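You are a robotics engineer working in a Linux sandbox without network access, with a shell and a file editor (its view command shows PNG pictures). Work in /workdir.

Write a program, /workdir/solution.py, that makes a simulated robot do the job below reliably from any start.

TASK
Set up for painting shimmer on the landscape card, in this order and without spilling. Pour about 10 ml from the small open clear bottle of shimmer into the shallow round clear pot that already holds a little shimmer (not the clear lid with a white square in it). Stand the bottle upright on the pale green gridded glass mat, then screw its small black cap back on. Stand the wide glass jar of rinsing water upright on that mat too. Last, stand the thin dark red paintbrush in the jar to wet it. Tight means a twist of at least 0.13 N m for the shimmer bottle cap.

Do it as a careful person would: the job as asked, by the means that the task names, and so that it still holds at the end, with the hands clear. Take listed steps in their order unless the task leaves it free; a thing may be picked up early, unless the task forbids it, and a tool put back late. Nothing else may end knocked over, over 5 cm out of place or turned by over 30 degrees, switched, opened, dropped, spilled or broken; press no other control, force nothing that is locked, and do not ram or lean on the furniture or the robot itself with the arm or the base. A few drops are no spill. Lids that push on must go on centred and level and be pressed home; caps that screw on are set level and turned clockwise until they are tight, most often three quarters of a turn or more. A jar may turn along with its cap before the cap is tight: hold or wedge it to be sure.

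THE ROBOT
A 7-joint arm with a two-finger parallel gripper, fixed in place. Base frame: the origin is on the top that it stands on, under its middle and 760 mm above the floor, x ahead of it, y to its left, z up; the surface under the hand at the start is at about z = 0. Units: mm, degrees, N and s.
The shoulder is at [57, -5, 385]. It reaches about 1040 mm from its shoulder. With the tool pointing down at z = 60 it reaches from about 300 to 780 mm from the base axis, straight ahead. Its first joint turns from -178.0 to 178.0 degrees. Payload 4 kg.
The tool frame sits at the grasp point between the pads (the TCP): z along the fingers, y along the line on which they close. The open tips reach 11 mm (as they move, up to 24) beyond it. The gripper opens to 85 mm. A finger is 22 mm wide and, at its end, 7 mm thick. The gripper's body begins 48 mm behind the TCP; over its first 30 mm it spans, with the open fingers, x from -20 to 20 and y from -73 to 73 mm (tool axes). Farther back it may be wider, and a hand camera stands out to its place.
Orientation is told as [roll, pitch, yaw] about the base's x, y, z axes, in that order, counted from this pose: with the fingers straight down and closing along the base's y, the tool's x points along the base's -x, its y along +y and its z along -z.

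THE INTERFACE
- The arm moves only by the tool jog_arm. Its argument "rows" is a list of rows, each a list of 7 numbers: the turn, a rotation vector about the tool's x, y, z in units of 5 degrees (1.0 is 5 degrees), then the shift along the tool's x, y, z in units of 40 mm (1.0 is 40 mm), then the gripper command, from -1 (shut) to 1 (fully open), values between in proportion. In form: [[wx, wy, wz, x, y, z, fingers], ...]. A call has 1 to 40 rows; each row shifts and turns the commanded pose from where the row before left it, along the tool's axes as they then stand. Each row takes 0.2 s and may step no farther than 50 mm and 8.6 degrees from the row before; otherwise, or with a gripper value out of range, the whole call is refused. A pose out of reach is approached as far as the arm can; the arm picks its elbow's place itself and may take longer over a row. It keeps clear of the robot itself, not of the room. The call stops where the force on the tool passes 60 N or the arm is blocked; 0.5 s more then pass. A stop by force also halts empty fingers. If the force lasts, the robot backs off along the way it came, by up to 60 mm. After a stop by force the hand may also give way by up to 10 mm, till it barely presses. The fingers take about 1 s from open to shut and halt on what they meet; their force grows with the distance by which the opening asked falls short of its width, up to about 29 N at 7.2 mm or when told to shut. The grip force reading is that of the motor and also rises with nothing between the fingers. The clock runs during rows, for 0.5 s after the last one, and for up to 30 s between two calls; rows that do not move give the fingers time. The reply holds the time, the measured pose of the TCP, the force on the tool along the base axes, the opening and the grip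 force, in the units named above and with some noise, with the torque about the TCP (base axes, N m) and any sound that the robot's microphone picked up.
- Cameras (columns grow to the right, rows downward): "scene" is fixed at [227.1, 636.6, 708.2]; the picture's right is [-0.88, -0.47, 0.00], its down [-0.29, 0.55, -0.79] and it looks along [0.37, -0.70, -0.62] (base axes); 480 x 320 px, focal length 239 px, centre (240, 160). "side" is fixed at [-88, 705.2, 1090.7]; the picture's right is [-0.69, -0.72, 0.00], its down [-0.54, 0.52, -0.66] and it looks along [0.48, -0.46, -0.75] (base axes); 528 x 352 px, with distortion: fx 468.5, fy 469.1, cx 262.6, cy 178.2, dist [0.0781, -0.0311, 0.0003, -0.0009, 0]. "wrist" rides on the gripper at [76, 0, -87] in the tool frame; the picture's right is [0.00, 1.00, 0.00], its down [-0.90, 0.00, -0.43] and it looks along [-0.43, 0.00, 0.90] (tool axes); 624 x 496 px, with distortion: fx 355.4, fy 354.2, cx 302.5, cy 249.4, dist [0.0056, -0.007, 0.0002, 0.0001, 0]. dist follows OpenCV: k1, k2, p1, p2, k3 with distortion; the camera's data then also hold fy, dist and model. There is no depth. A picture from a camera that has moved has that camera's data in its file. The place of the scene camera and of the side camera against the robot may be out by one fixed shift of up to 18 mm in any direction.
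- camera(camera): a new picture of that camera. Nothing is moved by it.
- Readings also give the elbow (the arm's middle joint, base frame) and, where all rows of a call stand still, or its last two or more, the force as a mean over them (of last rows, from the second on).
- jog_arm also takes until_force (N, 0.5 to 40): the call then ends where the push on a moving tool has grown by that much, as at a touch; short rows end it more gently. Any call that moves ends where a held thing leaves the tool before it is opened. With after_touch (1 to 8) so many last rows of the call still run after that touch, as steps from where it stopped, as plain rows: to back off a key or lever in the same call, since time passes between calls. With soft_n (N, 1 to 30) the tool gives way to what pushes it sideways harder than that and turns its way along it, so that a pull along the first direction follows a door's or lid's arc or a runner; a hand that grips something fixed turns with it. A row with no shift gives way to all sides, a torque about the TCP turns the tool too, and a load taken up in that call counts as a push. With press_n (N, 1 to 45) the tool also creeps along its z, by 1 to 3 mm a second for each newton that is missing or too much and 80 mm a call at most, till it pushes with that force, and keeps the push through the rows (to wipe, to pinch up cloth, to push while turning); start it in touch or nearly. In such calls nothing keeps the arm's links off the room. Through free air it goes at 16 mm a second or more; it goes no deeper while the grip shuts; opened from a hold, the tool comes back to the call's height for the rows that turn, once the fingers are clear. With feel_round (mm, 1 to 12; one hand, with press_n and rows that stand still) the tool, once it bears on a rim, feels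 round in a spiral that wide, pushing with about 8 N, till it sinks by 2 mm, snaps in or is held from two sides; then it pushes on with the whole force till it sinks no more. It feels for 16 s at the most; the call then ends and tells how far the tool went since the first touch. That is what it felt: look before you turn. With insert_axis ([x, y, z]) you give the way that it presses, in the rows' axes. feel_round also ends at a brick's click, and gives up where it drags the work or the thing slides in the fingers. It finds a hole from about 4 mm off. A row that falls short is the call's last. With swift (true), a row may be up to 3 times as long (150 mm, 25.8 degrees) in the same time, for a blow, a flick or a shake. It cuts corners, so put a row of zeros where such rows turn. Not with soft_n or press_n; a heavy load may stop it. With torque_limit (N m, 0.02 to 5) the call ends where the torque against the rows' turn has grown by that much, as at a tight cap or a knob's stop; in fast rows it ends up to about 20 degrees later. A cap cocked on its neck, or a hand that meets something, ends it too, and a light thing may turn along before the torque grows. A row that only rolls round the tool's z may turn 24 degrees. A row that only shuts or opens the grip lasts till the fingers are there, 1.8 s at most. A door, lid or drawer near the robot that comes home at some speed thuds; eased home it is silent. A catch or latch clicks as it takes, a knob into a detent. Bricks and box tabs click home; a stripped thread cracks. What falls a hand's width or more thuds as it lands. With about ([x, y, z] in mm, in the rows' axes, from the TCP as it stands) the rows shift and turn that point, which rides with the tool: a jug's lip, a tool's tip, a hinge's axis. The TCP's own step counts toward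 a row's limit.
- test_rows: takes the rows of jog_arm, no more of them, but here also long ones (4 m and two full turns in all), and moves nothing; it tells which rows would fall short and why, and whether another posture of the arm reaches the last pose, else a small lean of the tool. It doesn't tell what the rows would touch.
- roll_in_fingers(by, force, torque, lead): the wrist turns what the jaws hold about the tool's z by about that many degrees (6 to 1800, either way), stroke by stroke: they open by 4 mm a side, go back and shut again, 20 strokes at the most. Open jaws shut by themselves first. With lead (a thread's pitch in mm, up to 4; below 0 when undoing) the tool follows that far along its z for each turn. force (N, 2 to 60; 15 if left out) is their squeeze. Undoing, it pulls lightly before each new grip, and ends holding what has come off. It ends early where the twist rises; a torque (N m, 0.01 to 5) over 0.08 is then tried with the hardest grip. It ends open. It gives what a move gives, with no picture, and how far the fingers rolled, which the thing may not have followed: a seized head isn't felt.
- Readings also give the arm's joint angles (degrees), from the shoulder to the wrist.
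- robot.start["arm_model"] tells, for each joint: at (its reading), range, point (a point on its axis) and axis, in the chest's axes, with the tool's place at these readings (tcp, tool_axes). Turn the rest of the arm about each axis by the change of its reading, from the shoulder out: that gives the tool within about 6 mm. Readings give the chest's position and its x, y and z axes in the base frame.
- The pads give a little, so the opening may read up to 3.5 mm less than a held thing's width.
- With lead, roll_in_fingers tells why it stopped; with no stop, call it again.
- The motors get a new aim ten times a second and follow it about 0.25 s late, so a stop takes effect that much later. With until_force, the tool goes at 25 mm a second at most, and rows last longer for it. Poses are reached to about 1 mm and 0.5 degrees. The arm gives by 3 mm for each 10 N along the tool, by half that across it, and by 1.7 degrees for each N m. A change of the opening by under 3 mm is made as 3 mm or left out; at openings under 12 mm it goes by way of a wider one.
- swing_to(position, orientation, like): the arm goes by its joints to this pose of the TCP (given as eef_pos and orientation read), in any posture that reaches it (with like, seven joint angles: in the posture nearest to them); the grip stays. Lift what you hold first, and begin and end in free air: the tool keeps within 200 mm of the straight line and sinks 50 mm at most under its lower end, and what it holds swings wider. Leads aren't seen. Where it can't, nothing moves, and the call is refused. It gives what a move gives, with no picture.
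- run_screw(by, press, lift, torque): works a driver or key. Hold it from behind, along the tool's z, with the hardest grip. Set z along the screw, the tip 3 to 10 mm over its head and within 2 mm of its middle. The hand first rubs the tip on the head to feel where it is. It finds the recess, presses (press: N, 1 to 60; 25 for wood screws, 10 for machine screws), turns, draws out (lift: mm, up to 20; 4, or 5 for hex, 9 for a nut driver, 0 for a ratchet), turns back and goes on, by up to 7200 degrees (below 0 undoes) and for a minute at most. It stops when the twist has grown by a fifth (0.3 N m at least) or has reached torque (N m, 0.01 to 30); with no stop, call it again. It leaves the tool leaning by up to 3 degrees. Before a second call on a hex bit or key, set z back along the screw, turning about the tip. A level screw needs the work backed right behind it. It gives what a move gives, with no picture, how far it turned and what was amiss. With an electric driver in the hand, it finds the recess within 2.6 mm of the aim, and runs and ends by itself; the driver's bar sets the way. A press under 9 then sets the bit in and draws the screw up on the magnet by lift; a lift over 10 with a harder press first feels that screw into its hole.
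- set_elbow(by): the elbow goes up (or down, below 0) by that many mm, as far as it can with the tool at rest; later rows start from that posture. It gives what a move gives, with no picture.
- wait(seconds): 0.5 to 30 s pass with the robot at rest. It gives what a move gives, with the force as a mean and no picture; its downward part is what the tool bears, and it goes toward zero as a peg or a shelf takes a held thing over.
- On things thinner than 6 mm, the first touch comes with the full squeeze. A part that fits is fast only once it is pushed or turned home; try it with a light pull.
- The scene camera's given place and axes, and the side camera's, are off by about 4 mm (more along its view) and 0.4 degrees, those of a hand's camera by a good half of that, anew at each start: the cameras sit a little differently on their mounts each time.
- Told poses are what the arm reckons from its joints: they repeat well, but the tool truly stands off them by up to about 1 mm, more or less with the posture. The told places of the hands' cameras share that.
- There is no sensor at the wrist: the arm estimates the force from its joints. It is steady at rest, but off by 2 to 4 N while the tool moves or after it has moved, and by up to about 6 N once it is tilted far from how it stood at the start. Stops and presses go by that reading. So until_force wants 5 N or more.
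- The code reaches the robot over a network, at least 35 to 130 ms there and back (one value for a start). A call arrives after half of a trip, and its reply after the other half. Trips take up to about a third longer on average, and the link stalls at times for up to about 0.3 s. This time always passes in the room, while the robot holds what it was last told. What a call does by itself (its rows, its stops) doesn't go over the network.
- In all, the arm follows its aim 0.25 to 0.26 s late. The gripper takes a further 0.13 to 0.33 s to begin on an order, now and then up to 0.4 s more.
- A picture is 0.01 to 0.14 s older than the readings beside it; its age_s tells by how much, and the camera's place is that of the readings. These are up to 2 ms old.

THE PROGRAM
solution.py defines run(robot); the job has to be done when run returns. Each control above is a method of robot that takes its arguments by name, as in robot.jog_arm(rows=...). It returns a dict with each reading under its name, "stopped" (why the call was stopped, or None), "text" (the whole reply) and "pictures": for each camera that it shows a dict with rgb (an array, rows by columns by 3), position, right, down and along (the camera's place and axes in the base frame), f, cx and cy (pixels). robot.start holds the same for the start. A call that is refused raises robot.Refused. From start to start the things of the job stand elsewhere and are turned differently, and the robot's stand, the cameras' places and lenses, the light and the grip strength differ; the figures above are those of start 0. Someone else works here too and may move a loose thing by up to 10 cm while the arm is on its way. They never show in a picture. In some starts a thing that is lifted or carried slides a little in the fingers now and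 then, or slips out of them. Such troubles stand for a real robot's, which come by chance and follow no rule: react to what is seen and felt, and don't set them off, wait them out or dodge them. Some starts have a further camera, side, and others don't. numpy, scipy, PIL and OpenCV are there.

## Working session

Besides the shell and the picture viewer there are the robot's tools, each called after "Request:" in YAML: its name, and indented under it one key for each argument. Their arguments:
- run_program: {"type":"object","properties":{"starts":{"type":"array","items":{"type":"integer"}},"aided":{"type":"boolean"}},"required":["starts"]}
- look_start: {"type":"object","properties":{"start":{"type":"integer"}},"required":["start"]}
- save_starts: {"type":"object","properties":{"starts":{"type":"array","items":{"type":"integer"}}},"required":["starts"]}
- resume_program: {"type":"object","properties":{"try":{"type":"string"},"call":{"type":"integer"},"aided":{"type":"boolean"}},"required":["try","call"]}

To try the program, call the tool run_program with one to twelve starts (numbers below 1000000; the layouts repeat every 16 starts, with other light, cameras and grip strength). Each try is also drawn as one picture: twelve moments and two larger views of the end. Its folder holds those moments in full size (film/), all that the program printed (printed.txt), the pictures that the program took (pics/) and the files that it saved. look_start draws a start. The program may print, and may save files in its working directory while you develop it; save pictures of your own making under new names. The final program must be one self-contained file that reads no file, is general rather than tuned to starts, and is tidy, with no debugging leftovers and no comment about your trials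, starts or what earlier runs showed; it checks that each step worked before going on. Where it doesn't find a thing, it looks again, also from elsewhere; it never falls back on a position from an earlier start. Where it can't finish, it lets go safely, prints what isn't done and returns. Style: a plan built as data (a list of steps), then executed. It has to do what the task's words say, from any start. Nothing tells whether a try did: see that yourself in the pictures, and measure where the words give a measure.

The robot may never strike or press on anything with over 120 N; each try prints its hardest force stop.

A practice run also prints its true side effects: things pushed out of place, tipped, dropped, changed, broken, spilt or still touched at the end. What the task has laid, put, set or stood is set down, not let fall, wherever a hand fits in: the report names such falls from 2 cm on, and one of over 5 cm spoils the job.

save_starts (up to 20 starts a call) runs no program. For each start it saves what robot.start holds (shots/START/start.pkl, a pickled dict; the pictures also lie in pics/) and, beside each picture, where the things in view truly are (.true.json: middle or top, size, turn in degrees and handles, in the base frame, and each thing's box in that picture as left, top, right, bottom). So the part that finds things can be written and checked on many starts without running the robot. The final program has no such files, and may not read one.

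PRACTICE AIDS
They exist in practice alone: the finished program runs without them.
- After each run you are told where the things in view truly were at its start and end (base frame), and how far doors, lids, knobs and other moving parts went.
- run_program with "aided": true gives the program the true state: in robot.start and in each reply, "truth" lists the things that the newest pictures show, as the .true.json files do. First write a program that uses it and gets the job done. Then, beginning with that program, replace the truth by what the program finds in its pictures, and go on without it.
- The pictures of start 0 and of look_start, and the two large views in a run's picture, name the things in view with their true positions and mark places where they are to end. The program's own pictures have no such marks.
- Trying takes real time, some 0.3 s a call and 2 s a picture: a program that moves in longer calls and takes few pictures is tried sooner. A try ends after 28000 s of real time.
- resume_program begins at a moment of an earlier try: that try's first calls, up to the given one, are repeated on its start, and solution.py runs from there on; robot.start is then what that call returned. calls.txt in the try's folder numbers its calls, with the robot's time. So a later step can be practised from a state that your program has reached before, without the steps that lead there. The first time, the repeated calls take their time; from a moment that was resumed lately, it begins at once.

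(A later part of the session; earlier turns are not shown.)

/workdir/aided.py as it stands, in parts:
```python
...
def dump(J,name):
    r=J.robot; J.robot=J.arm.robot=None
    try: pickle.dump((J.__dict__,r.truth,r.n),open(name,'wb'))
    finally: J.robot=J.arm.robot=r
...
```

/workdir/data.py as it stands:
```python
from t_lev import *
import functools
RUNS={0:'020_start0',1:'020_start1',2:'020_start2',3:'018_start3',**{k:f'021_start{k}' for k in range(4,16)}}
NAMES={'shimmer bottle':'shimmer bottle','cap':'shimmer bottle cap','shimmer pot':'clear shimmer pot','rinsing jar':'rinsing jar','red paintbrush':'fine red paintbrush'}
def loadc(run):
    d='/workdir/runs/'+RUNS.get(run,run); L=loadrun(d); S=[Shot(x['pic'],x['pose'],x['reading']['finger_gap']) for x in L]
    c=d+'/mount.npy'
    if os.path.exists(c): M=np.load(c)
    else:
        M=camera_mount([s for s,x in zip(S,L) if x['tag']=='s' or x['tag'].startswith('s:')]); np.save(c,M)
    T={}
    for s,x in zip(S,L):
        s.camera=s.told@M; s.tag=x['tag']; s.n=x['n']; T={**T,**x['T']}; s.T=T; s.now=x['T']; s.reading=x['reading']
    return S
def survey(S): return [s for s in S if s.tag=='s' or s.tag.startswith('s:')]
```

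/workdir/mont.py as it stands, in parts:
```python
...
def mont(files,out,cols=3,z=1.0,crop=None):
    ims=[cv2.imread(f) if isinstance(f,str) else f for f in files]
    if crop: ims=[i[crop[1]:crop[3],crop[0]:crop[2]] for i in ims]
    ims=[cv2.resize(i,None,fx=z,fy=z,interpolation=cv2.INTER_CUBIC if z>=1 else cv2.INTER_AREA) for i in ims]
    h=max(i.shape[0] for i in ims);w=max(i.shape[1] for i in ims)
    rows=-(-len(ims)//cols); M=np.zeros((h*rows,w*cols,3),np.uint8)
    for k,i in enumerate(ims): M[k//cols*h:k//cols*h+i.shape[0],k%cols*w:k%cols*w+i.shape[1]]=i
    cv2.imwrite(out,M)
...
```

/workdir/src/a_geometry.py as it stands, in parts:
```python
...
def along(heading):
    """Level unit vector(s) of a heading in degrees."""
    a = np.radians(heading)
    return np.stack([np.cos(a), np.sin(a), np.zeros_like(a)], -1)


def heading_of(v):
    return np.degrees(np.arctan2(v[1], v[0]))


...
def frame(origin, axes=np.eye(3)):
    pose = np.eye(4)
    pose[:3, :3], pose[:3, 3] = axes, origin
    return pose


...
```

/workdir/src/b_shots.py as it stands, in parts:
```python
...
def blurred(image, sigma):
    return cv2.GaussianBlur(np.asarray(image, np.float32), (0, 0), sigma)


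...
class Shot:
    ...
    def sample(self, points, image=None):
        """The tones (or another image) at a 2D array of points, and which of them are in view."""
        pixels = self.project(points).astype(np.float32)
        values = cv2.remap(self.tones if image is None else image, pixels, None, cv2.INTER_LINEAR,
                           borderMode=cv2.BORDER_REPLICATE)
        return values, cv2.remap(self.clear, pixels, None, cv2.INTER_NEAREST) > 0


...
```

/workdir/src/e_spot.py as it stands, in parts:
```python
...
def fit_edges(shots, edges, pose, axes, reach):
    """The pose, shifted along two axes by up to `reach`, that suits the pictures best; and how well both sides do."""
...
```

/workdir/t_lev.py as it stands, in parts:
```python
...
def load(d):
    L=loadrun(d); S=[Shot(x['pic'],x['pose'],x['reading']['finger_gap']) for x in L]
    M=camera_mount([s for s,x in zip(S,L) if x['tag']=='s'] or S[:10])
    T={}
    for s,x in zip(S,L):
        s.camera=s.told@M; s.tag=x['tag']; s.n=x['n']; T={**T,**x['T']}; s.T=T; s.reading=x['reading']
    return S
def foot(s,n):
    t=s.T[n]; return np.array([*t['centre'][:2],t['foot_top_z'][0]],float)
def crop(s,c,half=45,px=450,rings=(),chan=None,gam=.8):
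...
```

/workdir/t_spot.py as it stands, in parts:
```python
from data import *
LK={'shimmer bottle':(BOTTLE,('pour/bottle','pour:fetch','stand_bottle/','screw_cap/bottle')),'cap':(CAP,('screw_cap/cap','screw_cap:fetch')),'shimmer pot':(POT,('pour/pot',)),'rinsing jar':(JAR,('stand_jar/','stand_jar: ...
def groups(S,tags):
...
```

View /workdir/tmp/m.png

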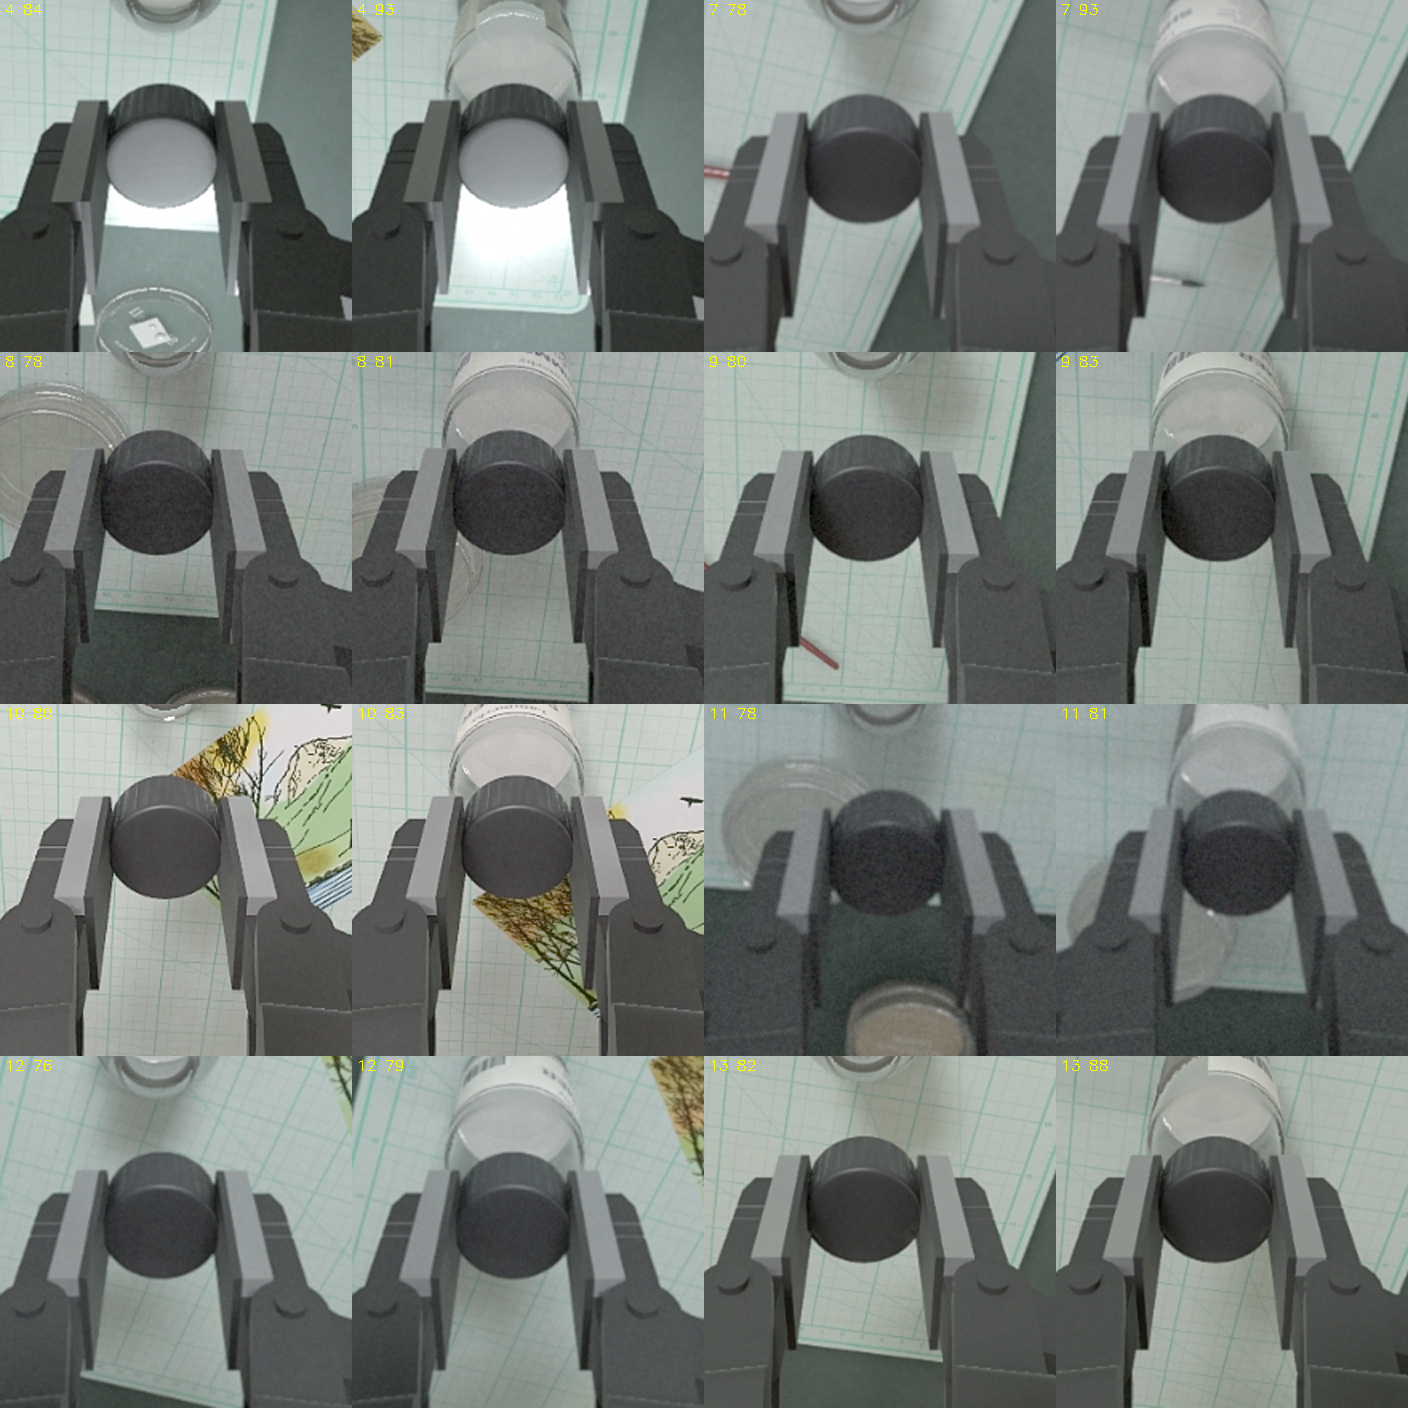

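```bash
cd /workdir; for k in 4 5 6 8 9 10 11 12 13 14 15; do echo "== $k"; grep -E "HELD|NOTE cap landed|left the tool" runs/021_start$k/log.txt | sed 's/shimmer //; s/  HELD //; s/rinsing //; s/red paint//; s/  NOTE cap//; s/.*stopped in row/LEFT/' | cut -c1-40 | awk '{gsub(/[\[\]]/," "); if($1=="landed") printf "L%s ", $4; else if($1=="LEFT") printf "LEFT "; else printf "%s(%.0f,%.0f) ", substr($1,1,2), $2, $4}'; echo; done; grep -n -A3 -B3 "NOTE cap landed" runs/021_start10/log.txt | cut -c1-190 | head -30
```

```text
== 4
bo(-0,-0) bo(1,0) bo(0,1) bo(0,1) bo(0,0) bo(0,0) bo(0,0) ca(-0,0) ca(0,-1) ca(0,-0) ca(-0,0) L74. ca(0,0) L74. ca(0,0) L66. ca(0,0) ca(0,-1) ca(1,1) LEFT 
== 5
bo(0,1) bo(0,0) bo(0,0) bo(-0,-0) bo(0,-0) bo(-1,-0) bo(-0,0) 
== 6
bo(0,0) bo(0,-0) bo(0,0) bo(-0,-1) bo(-0,-0) bo(0,-0) bo(0,1) 
== 8
bo(-0,0) bo(0,-0) bo(-0,0) bo(1,-0) bo(-0,-0) bo(-0,-0) bo(0,0) ca(-0,0) ca(1,0) ca(0,1) ca(-0,0) L66.2 ca(-0,0) ca(0,-0) ca(-0,2) LEFT ja(0,-0) br(-0,0) br(-1,1) br(-0,0) br(-15,0) 
== 9
bo(0,0) bo(-0,1) bo(-0,-0) bo(0,0) bo(0,-0) bo(0,-0) bo(-0,0) ca(-0,-0) ca(-0,0) ca(0,0) ca(0,0) L66.3 ca(0,0) ca(-0,-0) ca(3,2) LEFT ja(0,-0) br(0,0) br(0,0) br(1,0) br(-15,0) 
== 10
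bo(1,-0) bo(-1,-1) bo(-1,-0) bo(-1,1) bo(0,0) bo(0,0) bo(0,-1) ca(0,-0) ca(-0,-0) ca(-1,-0) ca(-0,-0) L65.5 ca(-0,-0) ca(2,-0) ca(0,0) LEFT ja(-0,-0) br(-0,0) br(1,2) br(0,0) br(-16,-1) 
== 11
bo(-0,-0) bo(-0,0) bo(0,1) bo(0,-0) bo(0,0) bo(0,0) bo(0,1) ca(0,0) ca(-0,1) ca(-0,-0) ca(0,0) L66.2 ca(0,0) ca(-2,0) ca(2,2) LEFT ja(-0,0) br(-0,0) br(-1,-0) br(-1,0) br(-15,-0) 
== 12
bo(0,0) bo(0,-0) bo(-0,-0) bo(-0,-0) bo(-1,-0) bo(-1,-0) bo(-0,-1) ca(0,0) ca(0,0) ca(0,-0) ca(0,0) L66.2 ca(0,0) ca(-0,0) ca(-1,3) LEFT ja(-0,0) br(0,0) br(-0,0) br(-0,0) br(-15,0) 
== 13
bo(0,-0) bo(1,-0) bo(0,1) bo(1,1) bo(1,1) bo(1,1) bo(0,-0) ca(1,0) ca(0,0) ca(1,0) ca(1,-0) L73.9 ca(0,0) L66.1 ca(0,0) ca(-1,0) ca(0,2) LEFT ja(0,0) br(0,0) br(1,0) br(1,-0) br(-14,-0) 
== 14
bo(-0,-0) bo(0,-0) bo(0,0) bo(-0,0) bo(-1,0) bo(0,0) bo(-0,-0) ca(1,0) ca(1,-1) ca(1,-0) ca(1,-0) L73.9 ca(0,0) L66.1 ca(0,0) ca(-0,-1) ca(-1,3) LEFT ja(0,-0) br(0,-0) br(-0,0) br(-0,0) br(-14,0) 
== 15
bo(0,0) bo(0,-0) bo(0,-2) bo(0,-2) bo(-1,-1) bo(-1,-1) bo(-0,1) ca(0,0) ca(0,-1) ca(-0,-0) ca(0,0) L66. ca(0,0) ca(-1,0) ca(1,2) LEFT ja(0,0) br(-0,0) br(-0,-1) br(-0,-0) br(-15,-0) 
93-#82 jog_arm {'until_force': 6.0} 6 t 187.7 [462.2, 364.7, 96.4] [0.0, -0.1, -175.7] F [-1.8, -1.0, 2.2] M [0.08, -0.27, 0.06] gap 25.2 22.6 q [73, 66, 59, 87, -61, 64, 5] stopped in row 6
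94-#83 camera wrist screw_cap:regrasp
95-  HELD cap [-0.2 -1.3 -0.5] 0 0
96:  NOTE cap landed [ 0.2 -0.3 65.5]
97-#84 camera wrist screw_cap:screw_cap
98-  HELD cap [-0.2 -1.3 -0.5] 0 0
99-#85 jog_arm  1 t 189.5 [463.1, 364.1, 96.4] [0.0, -0.1, -175.7] F [-1.7, -0.9, 2.3] M [0.14, -0.26, 0.06] gap 45.6 0.0 q [72, 66, 59, 87, -61, 64, 5] mean force: [-1.74, -0.85, 2.19]
```

```bash
cd /workdir; for k in 020_start0 020_start1 020_start2 020_start4 018_start0 018_start3 019_start3; do echo "== $k"; grep -E "HELD|NOTE cap landed|left the tool" runs/$k/log.txt | sed 's/shimmer //; s/  HELD //; s/rinsing //; s/red paint//; s/  NOTE cap//; s/.*stopped in row/LEFT/' | cut -c1-40 | awk '{gsub(/[\[\]]/," "); if($1=="landed") printf "L%s ", $4; else if($1=="LEFT") printf "LEFT "; else printf "%s(%.0f,%.0f) ", substr($1,1,2), $2, $4}'; echo; done; grep -h "left the tool" runs/*/log.txt | grep -v "gap [0-4]\.[0-9] 0" | cut -c1-150; grep -l "left the tool" runs/*/printed.txt
```

```text
== 020_start0

== 020_start1

== 020_start2

== 020_start4

== 018_start0

== 018_start3

== 019_start3

#146 jog_arm  29 t 303.9 [354.3, 700.0, 142.6] [-0.3, 48.5, -47.2] F [1.9, -0.7, 2.2] M [-0.02, 0.17, -0.09] gap 10.9 1.2 q [51, 78, 4, 36, 124, -71, 
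survey #22 35s; pour #52 137s; stand_bottle #62 16s; screw_cap #131 113s; FAILED stand the jar on the mat #146 Setback('the arm did not get through (s
#115 jog_arm  2 t 229.3 [432.4, 177.4, 111.9] [0.0, 0.2, -102.4] F [0.9, -0.6, -1.3] M [0.17, 0.06, -0.16] gap 0.0 8.4 q [27, 41, 2, 113, -4, 26, 56] 
runs/005_start1/printed.txt
runs/016_start3/printed.txt
runs/017_start3/printed.txt
runs/018_start3/printed.txt
runs/020_start0/printed.txt
runs/020_start1/printed.txt
runs/021_start7/printed.txtgrep: runs/020_start0/log.txt: No such file or directory
grep: runs/020_start1/log.txt: No such file or directory
grep: runs/020_start2/log.txt: No such file or directory
grep: runs/020_start4/log.txt: No such file or directory
grep: runs/018_start0/log.txt: No such file or directory
grep: runs/018_start3/log.txt: No such file or directory
grep: runs/019_start3/log.txt: No such file or directory
```

```bash
cd /workdir; for k in 020_start0 020_start1 020_start2 020_start4 018_start0 018_start3 019_start3; do echo "== $k"; grep -E "HELD|NOTE cap landed|left the tool" runs/$k/printed.txt | sed 's/shimmer //; s/  HELD //; s/rinsing //; s/red paint//; s/  NOTE cap//; s/.*stopped in row/LEFT/' | cut -c1-40 | awk '{gsub(/[\[\]]/," "); if($1=="landed") printf "L%s ", $4; else if($1=="LEFT") printf "LEFT "; else printf "%s(%.0f,%.0f) ", substr($1,1,2), $2, $4}'; echo; done; grep -h -B2 "left the tool" runs/020_start[01]/printed.txt runs/005_start1/printed.txt| cut -c1-150
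```

```text
== 020_start0
bo(-0,-0) bo(0,0) bo(-1,-0) bo(-0,-0) bo(-1,0) bo(-0,0) bo(-0,-1) ca(-1,-0) ca(-1,-0) ca(-1,0) L74. L73.9 L66.1 ca(-1,0) ca(-2,-1) ca(-0,2) LEFT ja(-0,-0) 
== 020_start1
bo(-0,-0) bo(-0,0) bo(0,1) bo(-0,0) bo(0,0) bo(0,0) bo(-0,-1) ca(0,-0) ca(-0,-0) ca(0,0) L74.1 L74.2 L66.2 ca(0,0) ca(0,0) ca(-2,2) LEFT ja(0,0) br(-0,0) LEFT LEFT LEFT 
== 020_start2
bo(0,1) bo(-3,2) bo(-3,2) bo(-3,2) bo(-4,2) bo(-4,2) bo(-3,3) ca(-0,0) ca(1,-2) ca(1,-4) L69.2 ca(1,-5) ca(-2,-6) ca(-1,1) ja(-0,-0) 
== 020_start4

== 018_start0

== 018_start3
LEFT 
== 019_start3

#121 jog_arm {'press_n': 20} 6 t 260.0 [394.3, 258.9, 104.9] [0.1, 0.1, 3.2] F [-2.0, 1.2, 19.1] M [-0.03, -0.23, -0.04] gap 0.0 18.4 q [-2, 68, -69, 
#122 jog_arm {'press_n': 1} 6 t 261.8 [394.3, 259.0, 105.5] [0.1, 0.1, 3.2] F [-1.7, 0.2, 1.6] M [0.08, -0.21, -0.09] gap 0.0 19.5 q [-2, 68, -69, 110
#123 jog_arm  2 t 262.7 [393.9, 258.3, 114.7] [0.3, -0.3, 3.2] F [-1.3, 0.8, -2.3] M [0.01, -0.2, -0.16] gap 3.2 0.2 q [-2, 67, -70, 110, 74, 64, 83] 
--
#120 jog_arm {'press_n': 20} 6 t 260.4 [361.2, 516.0, 105.3] [-0.2, -0.3, -57.0] F [0.3, -1.5, 19.9] M [0.15, -0.03, -0.03] gap 0.0 15.3 q [67, 58, 14
#121 jog_arm {'press_n': 1} 6 t 262.2 [361.0, 515.6, 106.0] [-0.1, 0.0, -57.0] F [0.4, -0.8, 1.7] M [0.08, -0.03, -0.04] gap 0.0 15.8 q [66, 57, 14, 7
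#122 jog_arm  3 t 263.1 [360.3, 515.1, 113.3] [-0.2, 0.0, -57.0] F [0.4, -0.6, -1.1] M [0.12, 0.01, -0.13] gap 0.0 0.1 q [66, 57, 14, 72, -14, 53, 73]
--
#167 camera wrist wet_brush:wet_brush
  HELD red paintbrush [-0.4 -0.8  0.5] 11 0
#168 jog_arm  4 t 351.8 [199.0, 393.0, 37.6] [-0.1, -0.2, 65.1] F [0.8, -1.1, -1.1] M [0.12, 0.12, -0.03] gap 0.0 20.7 q [30, 82, -72, 111, 89, 70, 10
--
  File "/workdir/src/a_geometry.py", line 277, in move
    raise Setback(f"the arm did not get through ({stopped or 'out of reach'})")
dev.Setback: the arm did not get through (stopped in row 2: the held thing left the tool; the commanded pose is now the measured one)
--
.
.
 survey #22 33s; pour #54 78s; stand_bottle #64 13s; screw_cap #130 114s; stand_jar #153 43s; FAILED stand the brush in the jar #168 Setback('the arm 
--
#15 jog_arm  3 t 22.6 [548.3, 625.8, 129.4] [0.3, 45.2, -127.8] F [1.0, 0.0, -3.6] M [0.15, -0.32, -0.14] gap 36.7 0.5 q [22, 89, -78, 76, 126, 52, -6
#16 camera wrist c4
#17 jog_arm  12 t 23.3 [543.4, 617.8, 129.5] [0.3, 45.3, -123.2] F [0.6, -0.9, -3.7] M [0.32, -0.27, -0.14] gap 0.0 13.7 q [19, 88, -78, 79, 125, 48, 
--
  File "/workdir/src/a_geometry.py", line 250, in move
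    raise Trouble(f"the arm did not get through ({stopped or 'out of reach'})")
dev.Trouble: the arm did not get through (stopped in row 1: the held thing left the tool; the commanded pose is now the measured one)
```

```bash
cd /workdir; grep -n -B12 -A3 "NOTE cap landed" runs/020_start2/printed.txt | cut -c1-170; echo; grep -n -B3 -A12 "HELD shimmer bottle" runs/020_start2/printed.txt | cut -c1-150 | head -24; echo; sed -n 1,30p runs/005_start1/printed.txt | cut -c1-170 | tail -22; tail -14 runs/020_start1/printed.txt | head -3 | cut -c1-150; grep -B8 "^#168" runs/020_start1/printed.txt | cut -c1-170
```

```text
86-#78 jog_arm  1 t 178.7 [499.6, 30.8, 26.1] [-0.1, -0.1, -176.3] F [-0.6, -0.1, 0.6] M [0.03, -0.11, -0.05] gap 25.3 43.9 q [29, 60, 39, 108, -65, 37, 56] mean force: [
87-#79 camera wrist screw_cap:screw_cap
88-  HELD cap [-0.   0.9  0. ] 0 0
89-#80 jog_arm  4 t 180.2 [499.2, 31.2, 45.9] [-0.1, -0.1, -176.3] F [-0.5, -0.5, -0.3] M [0.14, -0.08, 0.0] gap 25.3 44.0 q [30, 58, 40, 109, -62, 39, 54]
90-#81 jog_arm  28 t 186.4 [289.0, 350.6, 120.7] [0.0, -0.1, -176.3] F [0.4, -1.5, -0.5] M [0.22, -0.03, 0.16] gap 25.3 43.9 q [89, 49, 49, 113, -54, 45, -3]
91-#82 camera wrist screw_cap:screw_cap
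92-  HELD cap [ 0.6  0.7 -2.4] 0 0
93-#83 jog_arm  1 t 187.2 [260.9, 349.0, 120.9] [0.0, 0.0, -176.3] F [0.3, -0.8, 0.9] M [0.15, 0.0, 0.18] gap 25.3 43.6 q [92, 48, 49, 116, -55, 43, -5]
94-#84 camera wrist screw_cap:screw_cap
95-  HELD cap [ 0.7  0.1 -4.2] 0 0
96-#85 jog_arm  8 t 189.4 [288.9, 350.6, 107.3] [0.0, -0.1, -176.3] F [-1.4, -0.1, 0.4] M [-0.1, -0.24, 0.01] gap 25.3 44.1 q [88, 50, 48, 113, -56, 43, -2]
97-#86 jog_arm {'until_force': 6.0} 6 t 190.9 [288.9, 351.0, 100.3] [0.0, -0.1, -176.3] F [0.2, -0.7, 1.5] M [0.04, -0.09, 0.04] gap 25.3 43.9 q [87, 51, 47, 113, -57, 42
98:  NOTE cap landed [ 0.2  0.  69.2]
99-#87 camera wrist screw_cap:screw_cap
100-  HELD cap [ 0.7  0.1 -4.8] 0 0
101-#88 jog_arm  1 t 192.4 [288.9, 351.0, 100.2] [0.0, -0.1, -176.3] F [0.2, -0.5, 1.0] M [0.03, -0.08, 0.04] gap 45.3 0.0 q [87, 51, 47, 113, -57, 42, -1] mean force: [0

37-#37 jog_arm {'until_force': 10} 6 t 78.5 [594.1, 582.7, 32.3] [-0.2, 54.9, -132.7] F [-1.2, -1.8, 0.2] M [0.05, -0.48, -0.05] gap 65.1 0.0 q [70, 8
38-#38 jog_arm  1 t 80.0 [593.8, 582.8, 32.4] [0.5, 55.2, -132.1] F [-0.1, -1.2, -0.2] M [-0.04, -0.3, -0.01] gap 36.3 43.4 q [71, 82, 42, 82, 20, -37
39-#39 camera wrist pour:pour
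40:  HELD shimmer bottle [0.4 0.6 0.6] 0 0
41-#40 jog_arm  4 t 82.0 [593.9, 582.6, 52.4] [0.5, 55.2, -132.2] F [-0.6, -1.0, -1.6] M [0.17, -0.35, -0.16] gap 36.3 44.2 q [70, 80, 41, 83, 22, -36
42-#41 jog_arm  30 t 88.5 [300.1, 420.6, 66.6] [0.9, 55.1, -87.8] F [-2.4, 0.7, 0.0] M [-0.12, -0.52, -0.47] gap 36.3 44.1 q [66, 78, 41, 130, 47, -99
43-#42 camera wrist pour:pour
44:  HELD shimmer bottle [-2.6  0.7  1.9] 0 0
45-#43 jog_arm  8 t 90.9 [300.0, 402.6, 72.4] [0.4, 25.0, -88.2] F [-2.2, 0.7, 0.4] M [-0.08, -0.41, -0.25] gap 36.3 43.8 q [85, 62, 54, 124, 72, -61,
46-#44 camera wrist pour:pour
47:  HELD shimmer bottle [-3.3 -0.2  2. ] 30 30
48-#45 jog_arm  5 t 92.5 [300.3, 393.2, 55.8] [0.3, 5.2, -88.5] F [-1.1, 0.1, 0.5] M [-0.03, -0.15, -0.02] gap 36.3 43.5 q [92, 65, 58, 110, 100, -54,
49-#46 camera wrist pour:pour
50:  HELD shimmer bottle [-3.1 -0.5  2.3] 50 50
51-#47 jog_arm  3 t 93.8 [300.3, 389.1, 51.2] [0.2, -6.6, -88.4] F [-1.1, 0.0, 0.2] M [0.0, -0.16, 0.14] gap 36.3 44.0 q [95, 70, 61, 100, 115, -60, -
52-  NOTE last tilt 84.12300000000002
53-#48 jog_arm  2 t 94.8 [300.9, 388.5, 50.8] [0.0, -12.7, -88.3] F [-0.5, 0.0, 0.1] M [0.13, -0.2, 0.14] gap 36.3 43.7 q [96, 73, 63, 94, 121, -66, -
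54-#49 jog_arm  27 t 100.7 [300.7, 389.3, 52.7] [0.1, -28.7, -88.5] F [1.0, 0.1, -0.2] M [0.23, 0.16, -0.06] gap 36.3 43.8 q [95, 81, 65, 75, 132, -82
55-#50 camera wrist pour:pour
56:  HELD shimmer bottle [-4.4  0.1  2.3] 84 84
57-#51 wait {'seconds': 10} 0 t 111.3 [300.5, 389.6, 52.9] [0.1, -28.7, -88.5] F [1.0, 0.1, -0.2] M [0.21, 0.16, -0.06] gap 36.3 43.9 q [95, 81, 65, 7
58-#52 camera wrist pour:pour
59:  HELD shimmer bottle [-3.6  0.3  2.1] 84 84
60-#53 jog_arm  24 t 116.8 [299.1, 421.9, 67.1] [0.5, 55.2, -88.5] F [-1.9, 0.0, -0.5] M [-0.03, -0.67, -0.47] gap 36.3 44.2 q [64, 76, 37, 130, 48, -

90 21.5 6 [  5.  73. -95. 118. 117.  75. -80.] [ 41.  87. -56.  62.  98.  95.  39.]
120 -0.1 0 [  5.  63. -85. 118. -65. -63.  94.] [ 10.  85. -72.  77. -96. -29. 175.]
150 -2.1 0 [  71.   28.   26.  121. -136.   16.  132.] [  49.   61.    1.   79. -119.   10.  126.]
#1 jog_arm  1 t 1.2 [454.1, 119.6, 313.5] [0.0, 0.0, 0.0] F [0.0, 0.0, 0.0] M [0.0, 0.02, 0.01] gap 65.2 0.0 q [-18, 28, -50, 100, 24, 64, 140] mean force: [0.03, 0.02, -
#2 swing_to  0 t 13.0 [417.1, 457.0, 279.5] [0.0, 44.9, -127.9] F [-0.3, 0.5, -3.1] M [0.09, -0.32, -0.13] gap 65.2 0.0 q [5, 70, -93, 118, 116, 71, -81]
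#3 jog_arm  6 t 14.8 [487.9, 548.5, 131.9] [0.0, 44.9, -127.9] F [0.3, 0.3, -1.9] M [-0.13, -0.32, -0.11] gap 65.2 0.1 q [14, 88, -79, 99, 134, 61, -76]
#4 camera wrist c0
#5 jog_arm  2 t 15.8 [519.7, 586.6, 81.2] [0.3, 45.0, -127.7] F [-0.4, -0.4, -1.8] M [0.08, -0.37, -0.18] gap 65.2 0.0 q [18, 93, -77, 87, 136, 55, -72]
#6 camera wrist c1
#7 jog_arm  2 t 16.8 [548.3, 626.4, 32.7] [-0.3, 45.0, -128.2] F [-1.0, -0.4, -1.0] M [0.04, -0.36, -0.19] gap 65.2 0.1 q [23, 98, -75, 72, 136, 47, -67]
#8 jog_arm  1 t 17.5 [548.9, 625.7, 31.8] [-0.4, 45.1, -128.2] F [0.0, 0.4, -1.1] M [-0.11, -0.13, -0.21] gap 65.2 0.0 q [23, 98, -75, 72, 136, 47, -68]
#9 jog_arm  1 t 18.2 [549.5, 625.6, 32.0] [0.3, 44.9, -127.8] F [0.4, -0.1, -2.0] M [0.02, -0.21, -0.16] gap 65.2 0.2 q [23, 98, -75, 72, 136, 47, -67]
#10 jog_arm  1 t 19.0 [549.2, 626.6, 32.3] [0.3, 44.9, -127.8] F [0.6, -0.5, -2.3] M [0.21, -0.26, -0.04] gap 65.2 0.1 q [23, 98, -75, 72, 136, 47, -67]
#11 jog_arm  1 t 19.8 [549.0, 626.0, 32.1] [-0.4, 45.1, -128.2] F [0.1, -0.1, -2.9] M [0.17, -0.4, -0.1] gap 65.2 0.1 q [23, 98, -75, 72, 136, 46, -68]
#12 camera wrist c2
#13 jog_arm  1 t 21.4 [549.1, 625.8, 31.7] [-0.4, 45.1, -128.3] F [-0.3, -0.2, -2.3] M [0.15, -0.4, -0.11] gap 36.4 24.4 q [23, 98, -75, 72, 136, 46, -68] mean force: [-0
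#14 camera wrist c3
#15 jog_arm  3 t 22.6 [548.3, 625.8, 129.4] [0.3, 45.2, -127.8] F [1.0, 0.0, -3.6] M [0.15, -0.32, -0.14] gap 36.7 0.5 q [22, 89, -78, 76, 126, 52, -63]
#16 camera wrist c4
#17 jog_arm  12 t 23.3 [543.4, 617.8, 129.5] [0.3, 45.3, -123.2] F [0.6, -0.9, -3.7] M [0.32, -0.27, -0.14] gap 0.0 13.7 q [19, 88, -78, 79, 125, 48, -59] stopped in row 
Traceback (most recent call last):
.
.
.
#162 jog_arm {'until_force': 10} 5 t 347.2 [199.2, 393.0, 32.1] [-0.1, -0.1, 65.0] F [0.1, -1.4, 0.3] M [0.14, 0.08, 0.08] gap 21.6 0.0 q [30, 83, -72, 111, 90, 70, 105]
#163 jog_arm {'until_force': 6.0} 3 t 348.5 [199.2, 393.0, 29.3] [-0.1, -0.1, 65.0] F [0.5, -1.8, 1.0] M [0.32, 0.08, 0.12] gap 21.6 0.0 q [30, 83, -71, 111, 90, 70, 105]
  NOTE mat touch 29.3
#164 jog_arm  1 t 349.2 [198.9, 393.0, 30.4] [-0.1, -0.1, 65.0] F [0.2, -1.6, -0.5] M [0.33, 0.01, 0.01] gap 21.6 0.0 q [30, 83, -71, 111, 90, 70, 105]
#165 camera wrist wet_brush:wet_brush
#166 jog_arm  1 t 350.6 [198.9, 393.0, 30.4] [-0.1, -0.1, 65.0] F [0.3, -1.7, -0.3] M [0.3, 0.01, 0.01] gap 4.5 20.9 q [30, 83, -71, 111, 90, 70, 105] mean force: [0.26, 
#167 camera wrist wet_brush:wet_brush
  HELD red paintbrush [-0.4 -0.8  0.5] 11 0
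#168 jog_arm  4 t 351.8 [199.0, 393.0, 37.6] [-0.1, -0.2, 65.1] F [0.8, -1.1, -1.1] M [0.12, 0.12, -0.03] gap 0.0 20.7 q [30, 82, -72, 111, 89, 70, 105] stopped in row 2:
```

```bash
cd /workdir; cat > t_levv.py <<'E'
from data import *
ims=[]
for k in map(int,sys.argv[1].split(',')):
    S=loadc(k)
    for tag in('pour/bottle','stand_bottle/bottle'):
        for s in [s for s in S if s.tag.startswith(tag)][:2]:
            f=foot(s,'shimmer bottle'); i=crop(s,f+37*UP,40,340,gam=.8); cv2.putText(i,f'L{k}',(4,34),0,.5,(0,255,255)); ims.append(i)
mont(ims,'tmp/m.png',4)
E
python t_levv.py 0,5,8,11
```

```text
(no output)
```

View /workdir/tmp/m.png

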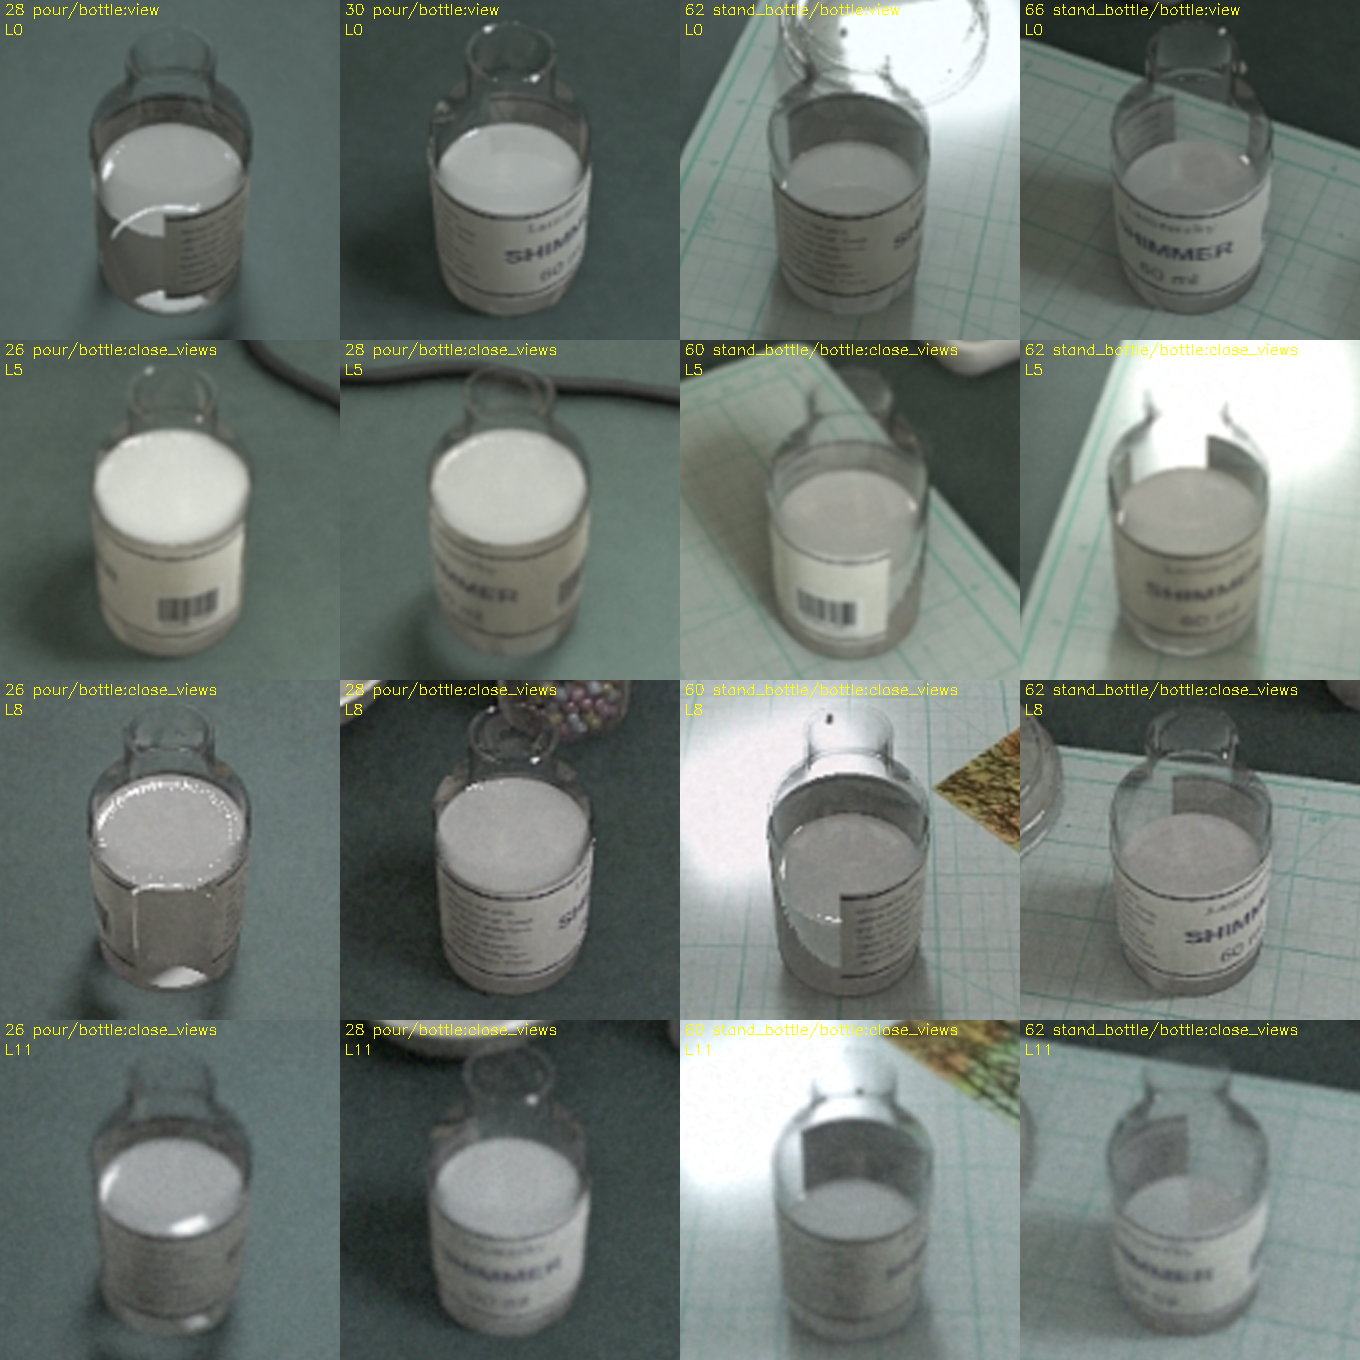

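```bash
cd /workdir; cat > t_lev2.py <<'E'
from data import *
import pickle
D={}
for k in RUNS:
    S=loadc(k)
    for j,tag in enumerate(('pour/bottle','stand_bottle/bottle')):
        G=[s for s in S if s.tag.startswith(tag)][:2]
        f=foot(G[0],'shimmer bottle'); f[2]=5*(f[2]>2.5); D[k,j]=(G,f)
pickle.dump(D,open('tmp/lev.pkl','wb'))
E
python t_lev2.py; cat > t_lev3.py <<'E'
from data import *
D=pickle.load(open('tmp/lev.pkl','rb')); ims=[]
for (k,j),(G,f) in D.items():
    for s in G:
        pose,m=fit_edges([s],BOTTLE.edges,frame(f),np.eye(3)[:2],3); p=pose[:3,3]
        zs=np.arange(55,10,-.25); az=heading_of(p-s.eye)+np.linspace(70,-70,80)
        t,_=s.sample(p+zs[:,None,None]*UP+16.5*along(az))
        b=t[...,0]-np.median(t[...,0]); g=t[...,1]-np.median(t[...,1])
        a=np.hstack([np.clip(128+b*170,0,255),np.clip(128+blurred(g,1.5)*1000,0,255)]).astype(np.uint8); a=cv2.cvtColor(a,cv2.COLOR_GRAY2BGR)
        for z in(20,30,40,50): a[int((55-z)*4),76:84]=(0,0,255)
        cv2.putText(a,f'{k}{"ba"[j]}',(2,12),0,.4,(0,255,255)); a[:,-2:]=(255,0,0); a[-1]=(255,0,0); ims.append(a)
mont(ims,'tmp/m.png',8)
E
python t_lev3.py
```

```text
(no output)
```

View /workdir/tmp/m.png

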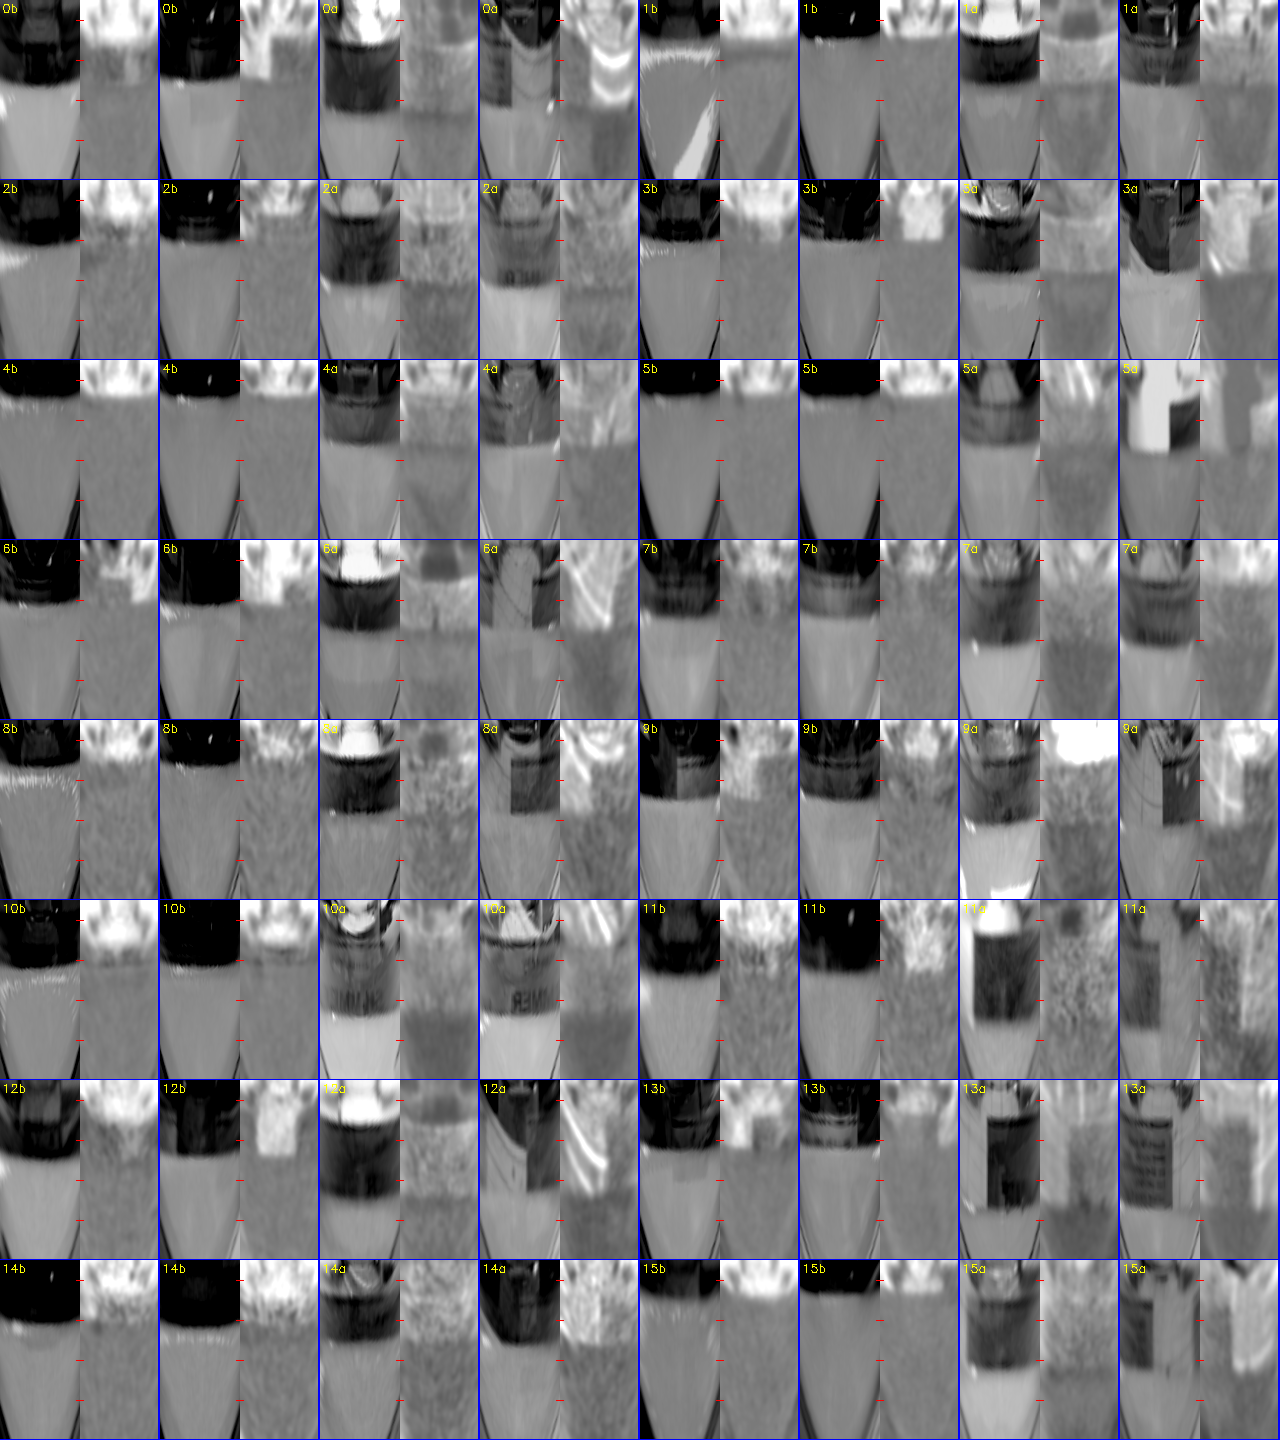

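```bash
cd /workdir; cat > t_lev4.py <<'E'
from data import *
D=pickle.load(open('tmp/lev.pkl','rb'))
def profile(s,f,R,own=True):
    p=fit_edges([s],BOTTLE.edges,frame(f),np.eye(3)[:2],3)[0][:3,3] if own else f
    zs=np.arange(8,56,.1); az=heading_of(p-s.eye)+np.linspace(-60,60,40)
    t,seen=s.sample(p+zs[:,None,None]*UP+R*along(az),blurred(s.tones,.7))
    b=np.minimum(t[...,0],np.median(t[:150,10:30,0])+.15); 
    d=-ndimage.gaussian_filter1d(b,8,0,order=1)*20; g=ndimage.gaussian_filter1d(t[...,1],8,0,order=1)*20
    return zs,(np.maximum(np.tanh(d/.25),0)+.5*np.maximum(np.tanh(g/.06),0)).mean(1),d
if __name__=='__main__':
  for R in (16.5,17,17.4):
    out=[];c=[]
    for (k,j),(G,f) in D.items():
        row=[]
        for s in G:
            zs,sc,d=profile(s,f,R); i=sc.argmax(); row.append((zs[i],sc[i]))
            w=d[max(i-25,0):i+25].argmax(0)*.1; c.append(np.median(np.r_[w[:5],w[-5:]])-np.median(w[15:25]))
        out.append(row)
    o=np.array(out); print(R,'smile',np.median(c),'diff',np.median(np.abs(o[:,0,0]-o[:,1,0])))
    if R==17:
        for k in range(16): print(k,o[2*k].round(2).tolist(),o[2*k+1].round(2).tolist())
E
python t_lev4.py; grep -h "NOTE last" runs/021_start{4,5,6,7,8,9,10,11,12,13,14,15}/log.txt | tr '\n' ' '
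```

```text
16.5 smile 0.7999999999999998 diff 0.5
17 smile 0.5499999999999998 diff 0.4999999999999982
0 [[33.3, 1.0], [34.6, 1.1]] [[26.5, 0.91], [28.2, 0.73]]
1 [[44.5, 1.23], [45.3, 1.3]] [[33.7, 1.01], [33.4, 0.91]]
2 [[38.1, 1.03], [38.9, 0.97]] [[28.6, 1.0], [27.8, 0.93]]
3 [[39.2, 1.02], [39.6, 1.12]] [[31.4, 1.03], [31.5, 0.93]]
4 [[45.3, 1.33], [45.5, 1.29]] [[33.5, 0.87], [33.1, 0.91]]
5 [[46.1, 1.23], [45.6, 1.29]] [[33.0, 0.8], [32.4, 0.36]]
6 [[38.6, 1.06], [38.5, 1.18]] [[31.9, 0.98], [32.6, 0.64]]
7 [[35.4, 0.88], [46.2, 0.92]] [[28.4, 0.88], [28.0, 0.83]]
8 [[43.4, 1.19], [44.0, 1.11]] [[31.3, 0.97], [31.2, 0.74]]
9 [[34.6, 1.0], [34.7, 0.92]] [[28.7, 0.98], [28.2, 0.55]]
10 [[38.0, 0.98], [38.1, 0.97]] [[25.8, 1.0], [25.8, 1.0]]
11 [[35.7, 1.01], [36.7, 1.08]] [[24.6, 0.78], [21.7, 0.5]]
12 [[34.9, 1.02], [35.6, 1.1]] [[25.1, 0.97], [26.4, 0.63]]
13 [[37.2, 1.07], [37.4, 0.9]] [[22.8, 0.7], [22.5, 0.68]]
14 [[38.9, 1.12], [38.1, 1.12]] [[34.2, 1.01], [33.7, 0.99]]
15 [[45.3, 1.15], [46.2, 1.17]] [[27.4, 0.91], [26.9, 0.53]]
17.4 smile 0.34999999999999964 diff 0.5
  NOTE last tilt 80.493   NOTE last tilt 80.82399999999996   NOTE last tilt 81.59600000000003   NOTE last tilt 82.81599999999997   NOTE last tilt 80.89599999999996   NOTE last tilt 83.37   NOTE last tilt 85.53800000000001   NOTE last tilt 85.81199999999995   NOTE last tilt 83.21999999999997   NOTE last tilt 85.513   NOTE last tilt 80.31900000000002   NOTE last tilt 84.63400000000001 
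```

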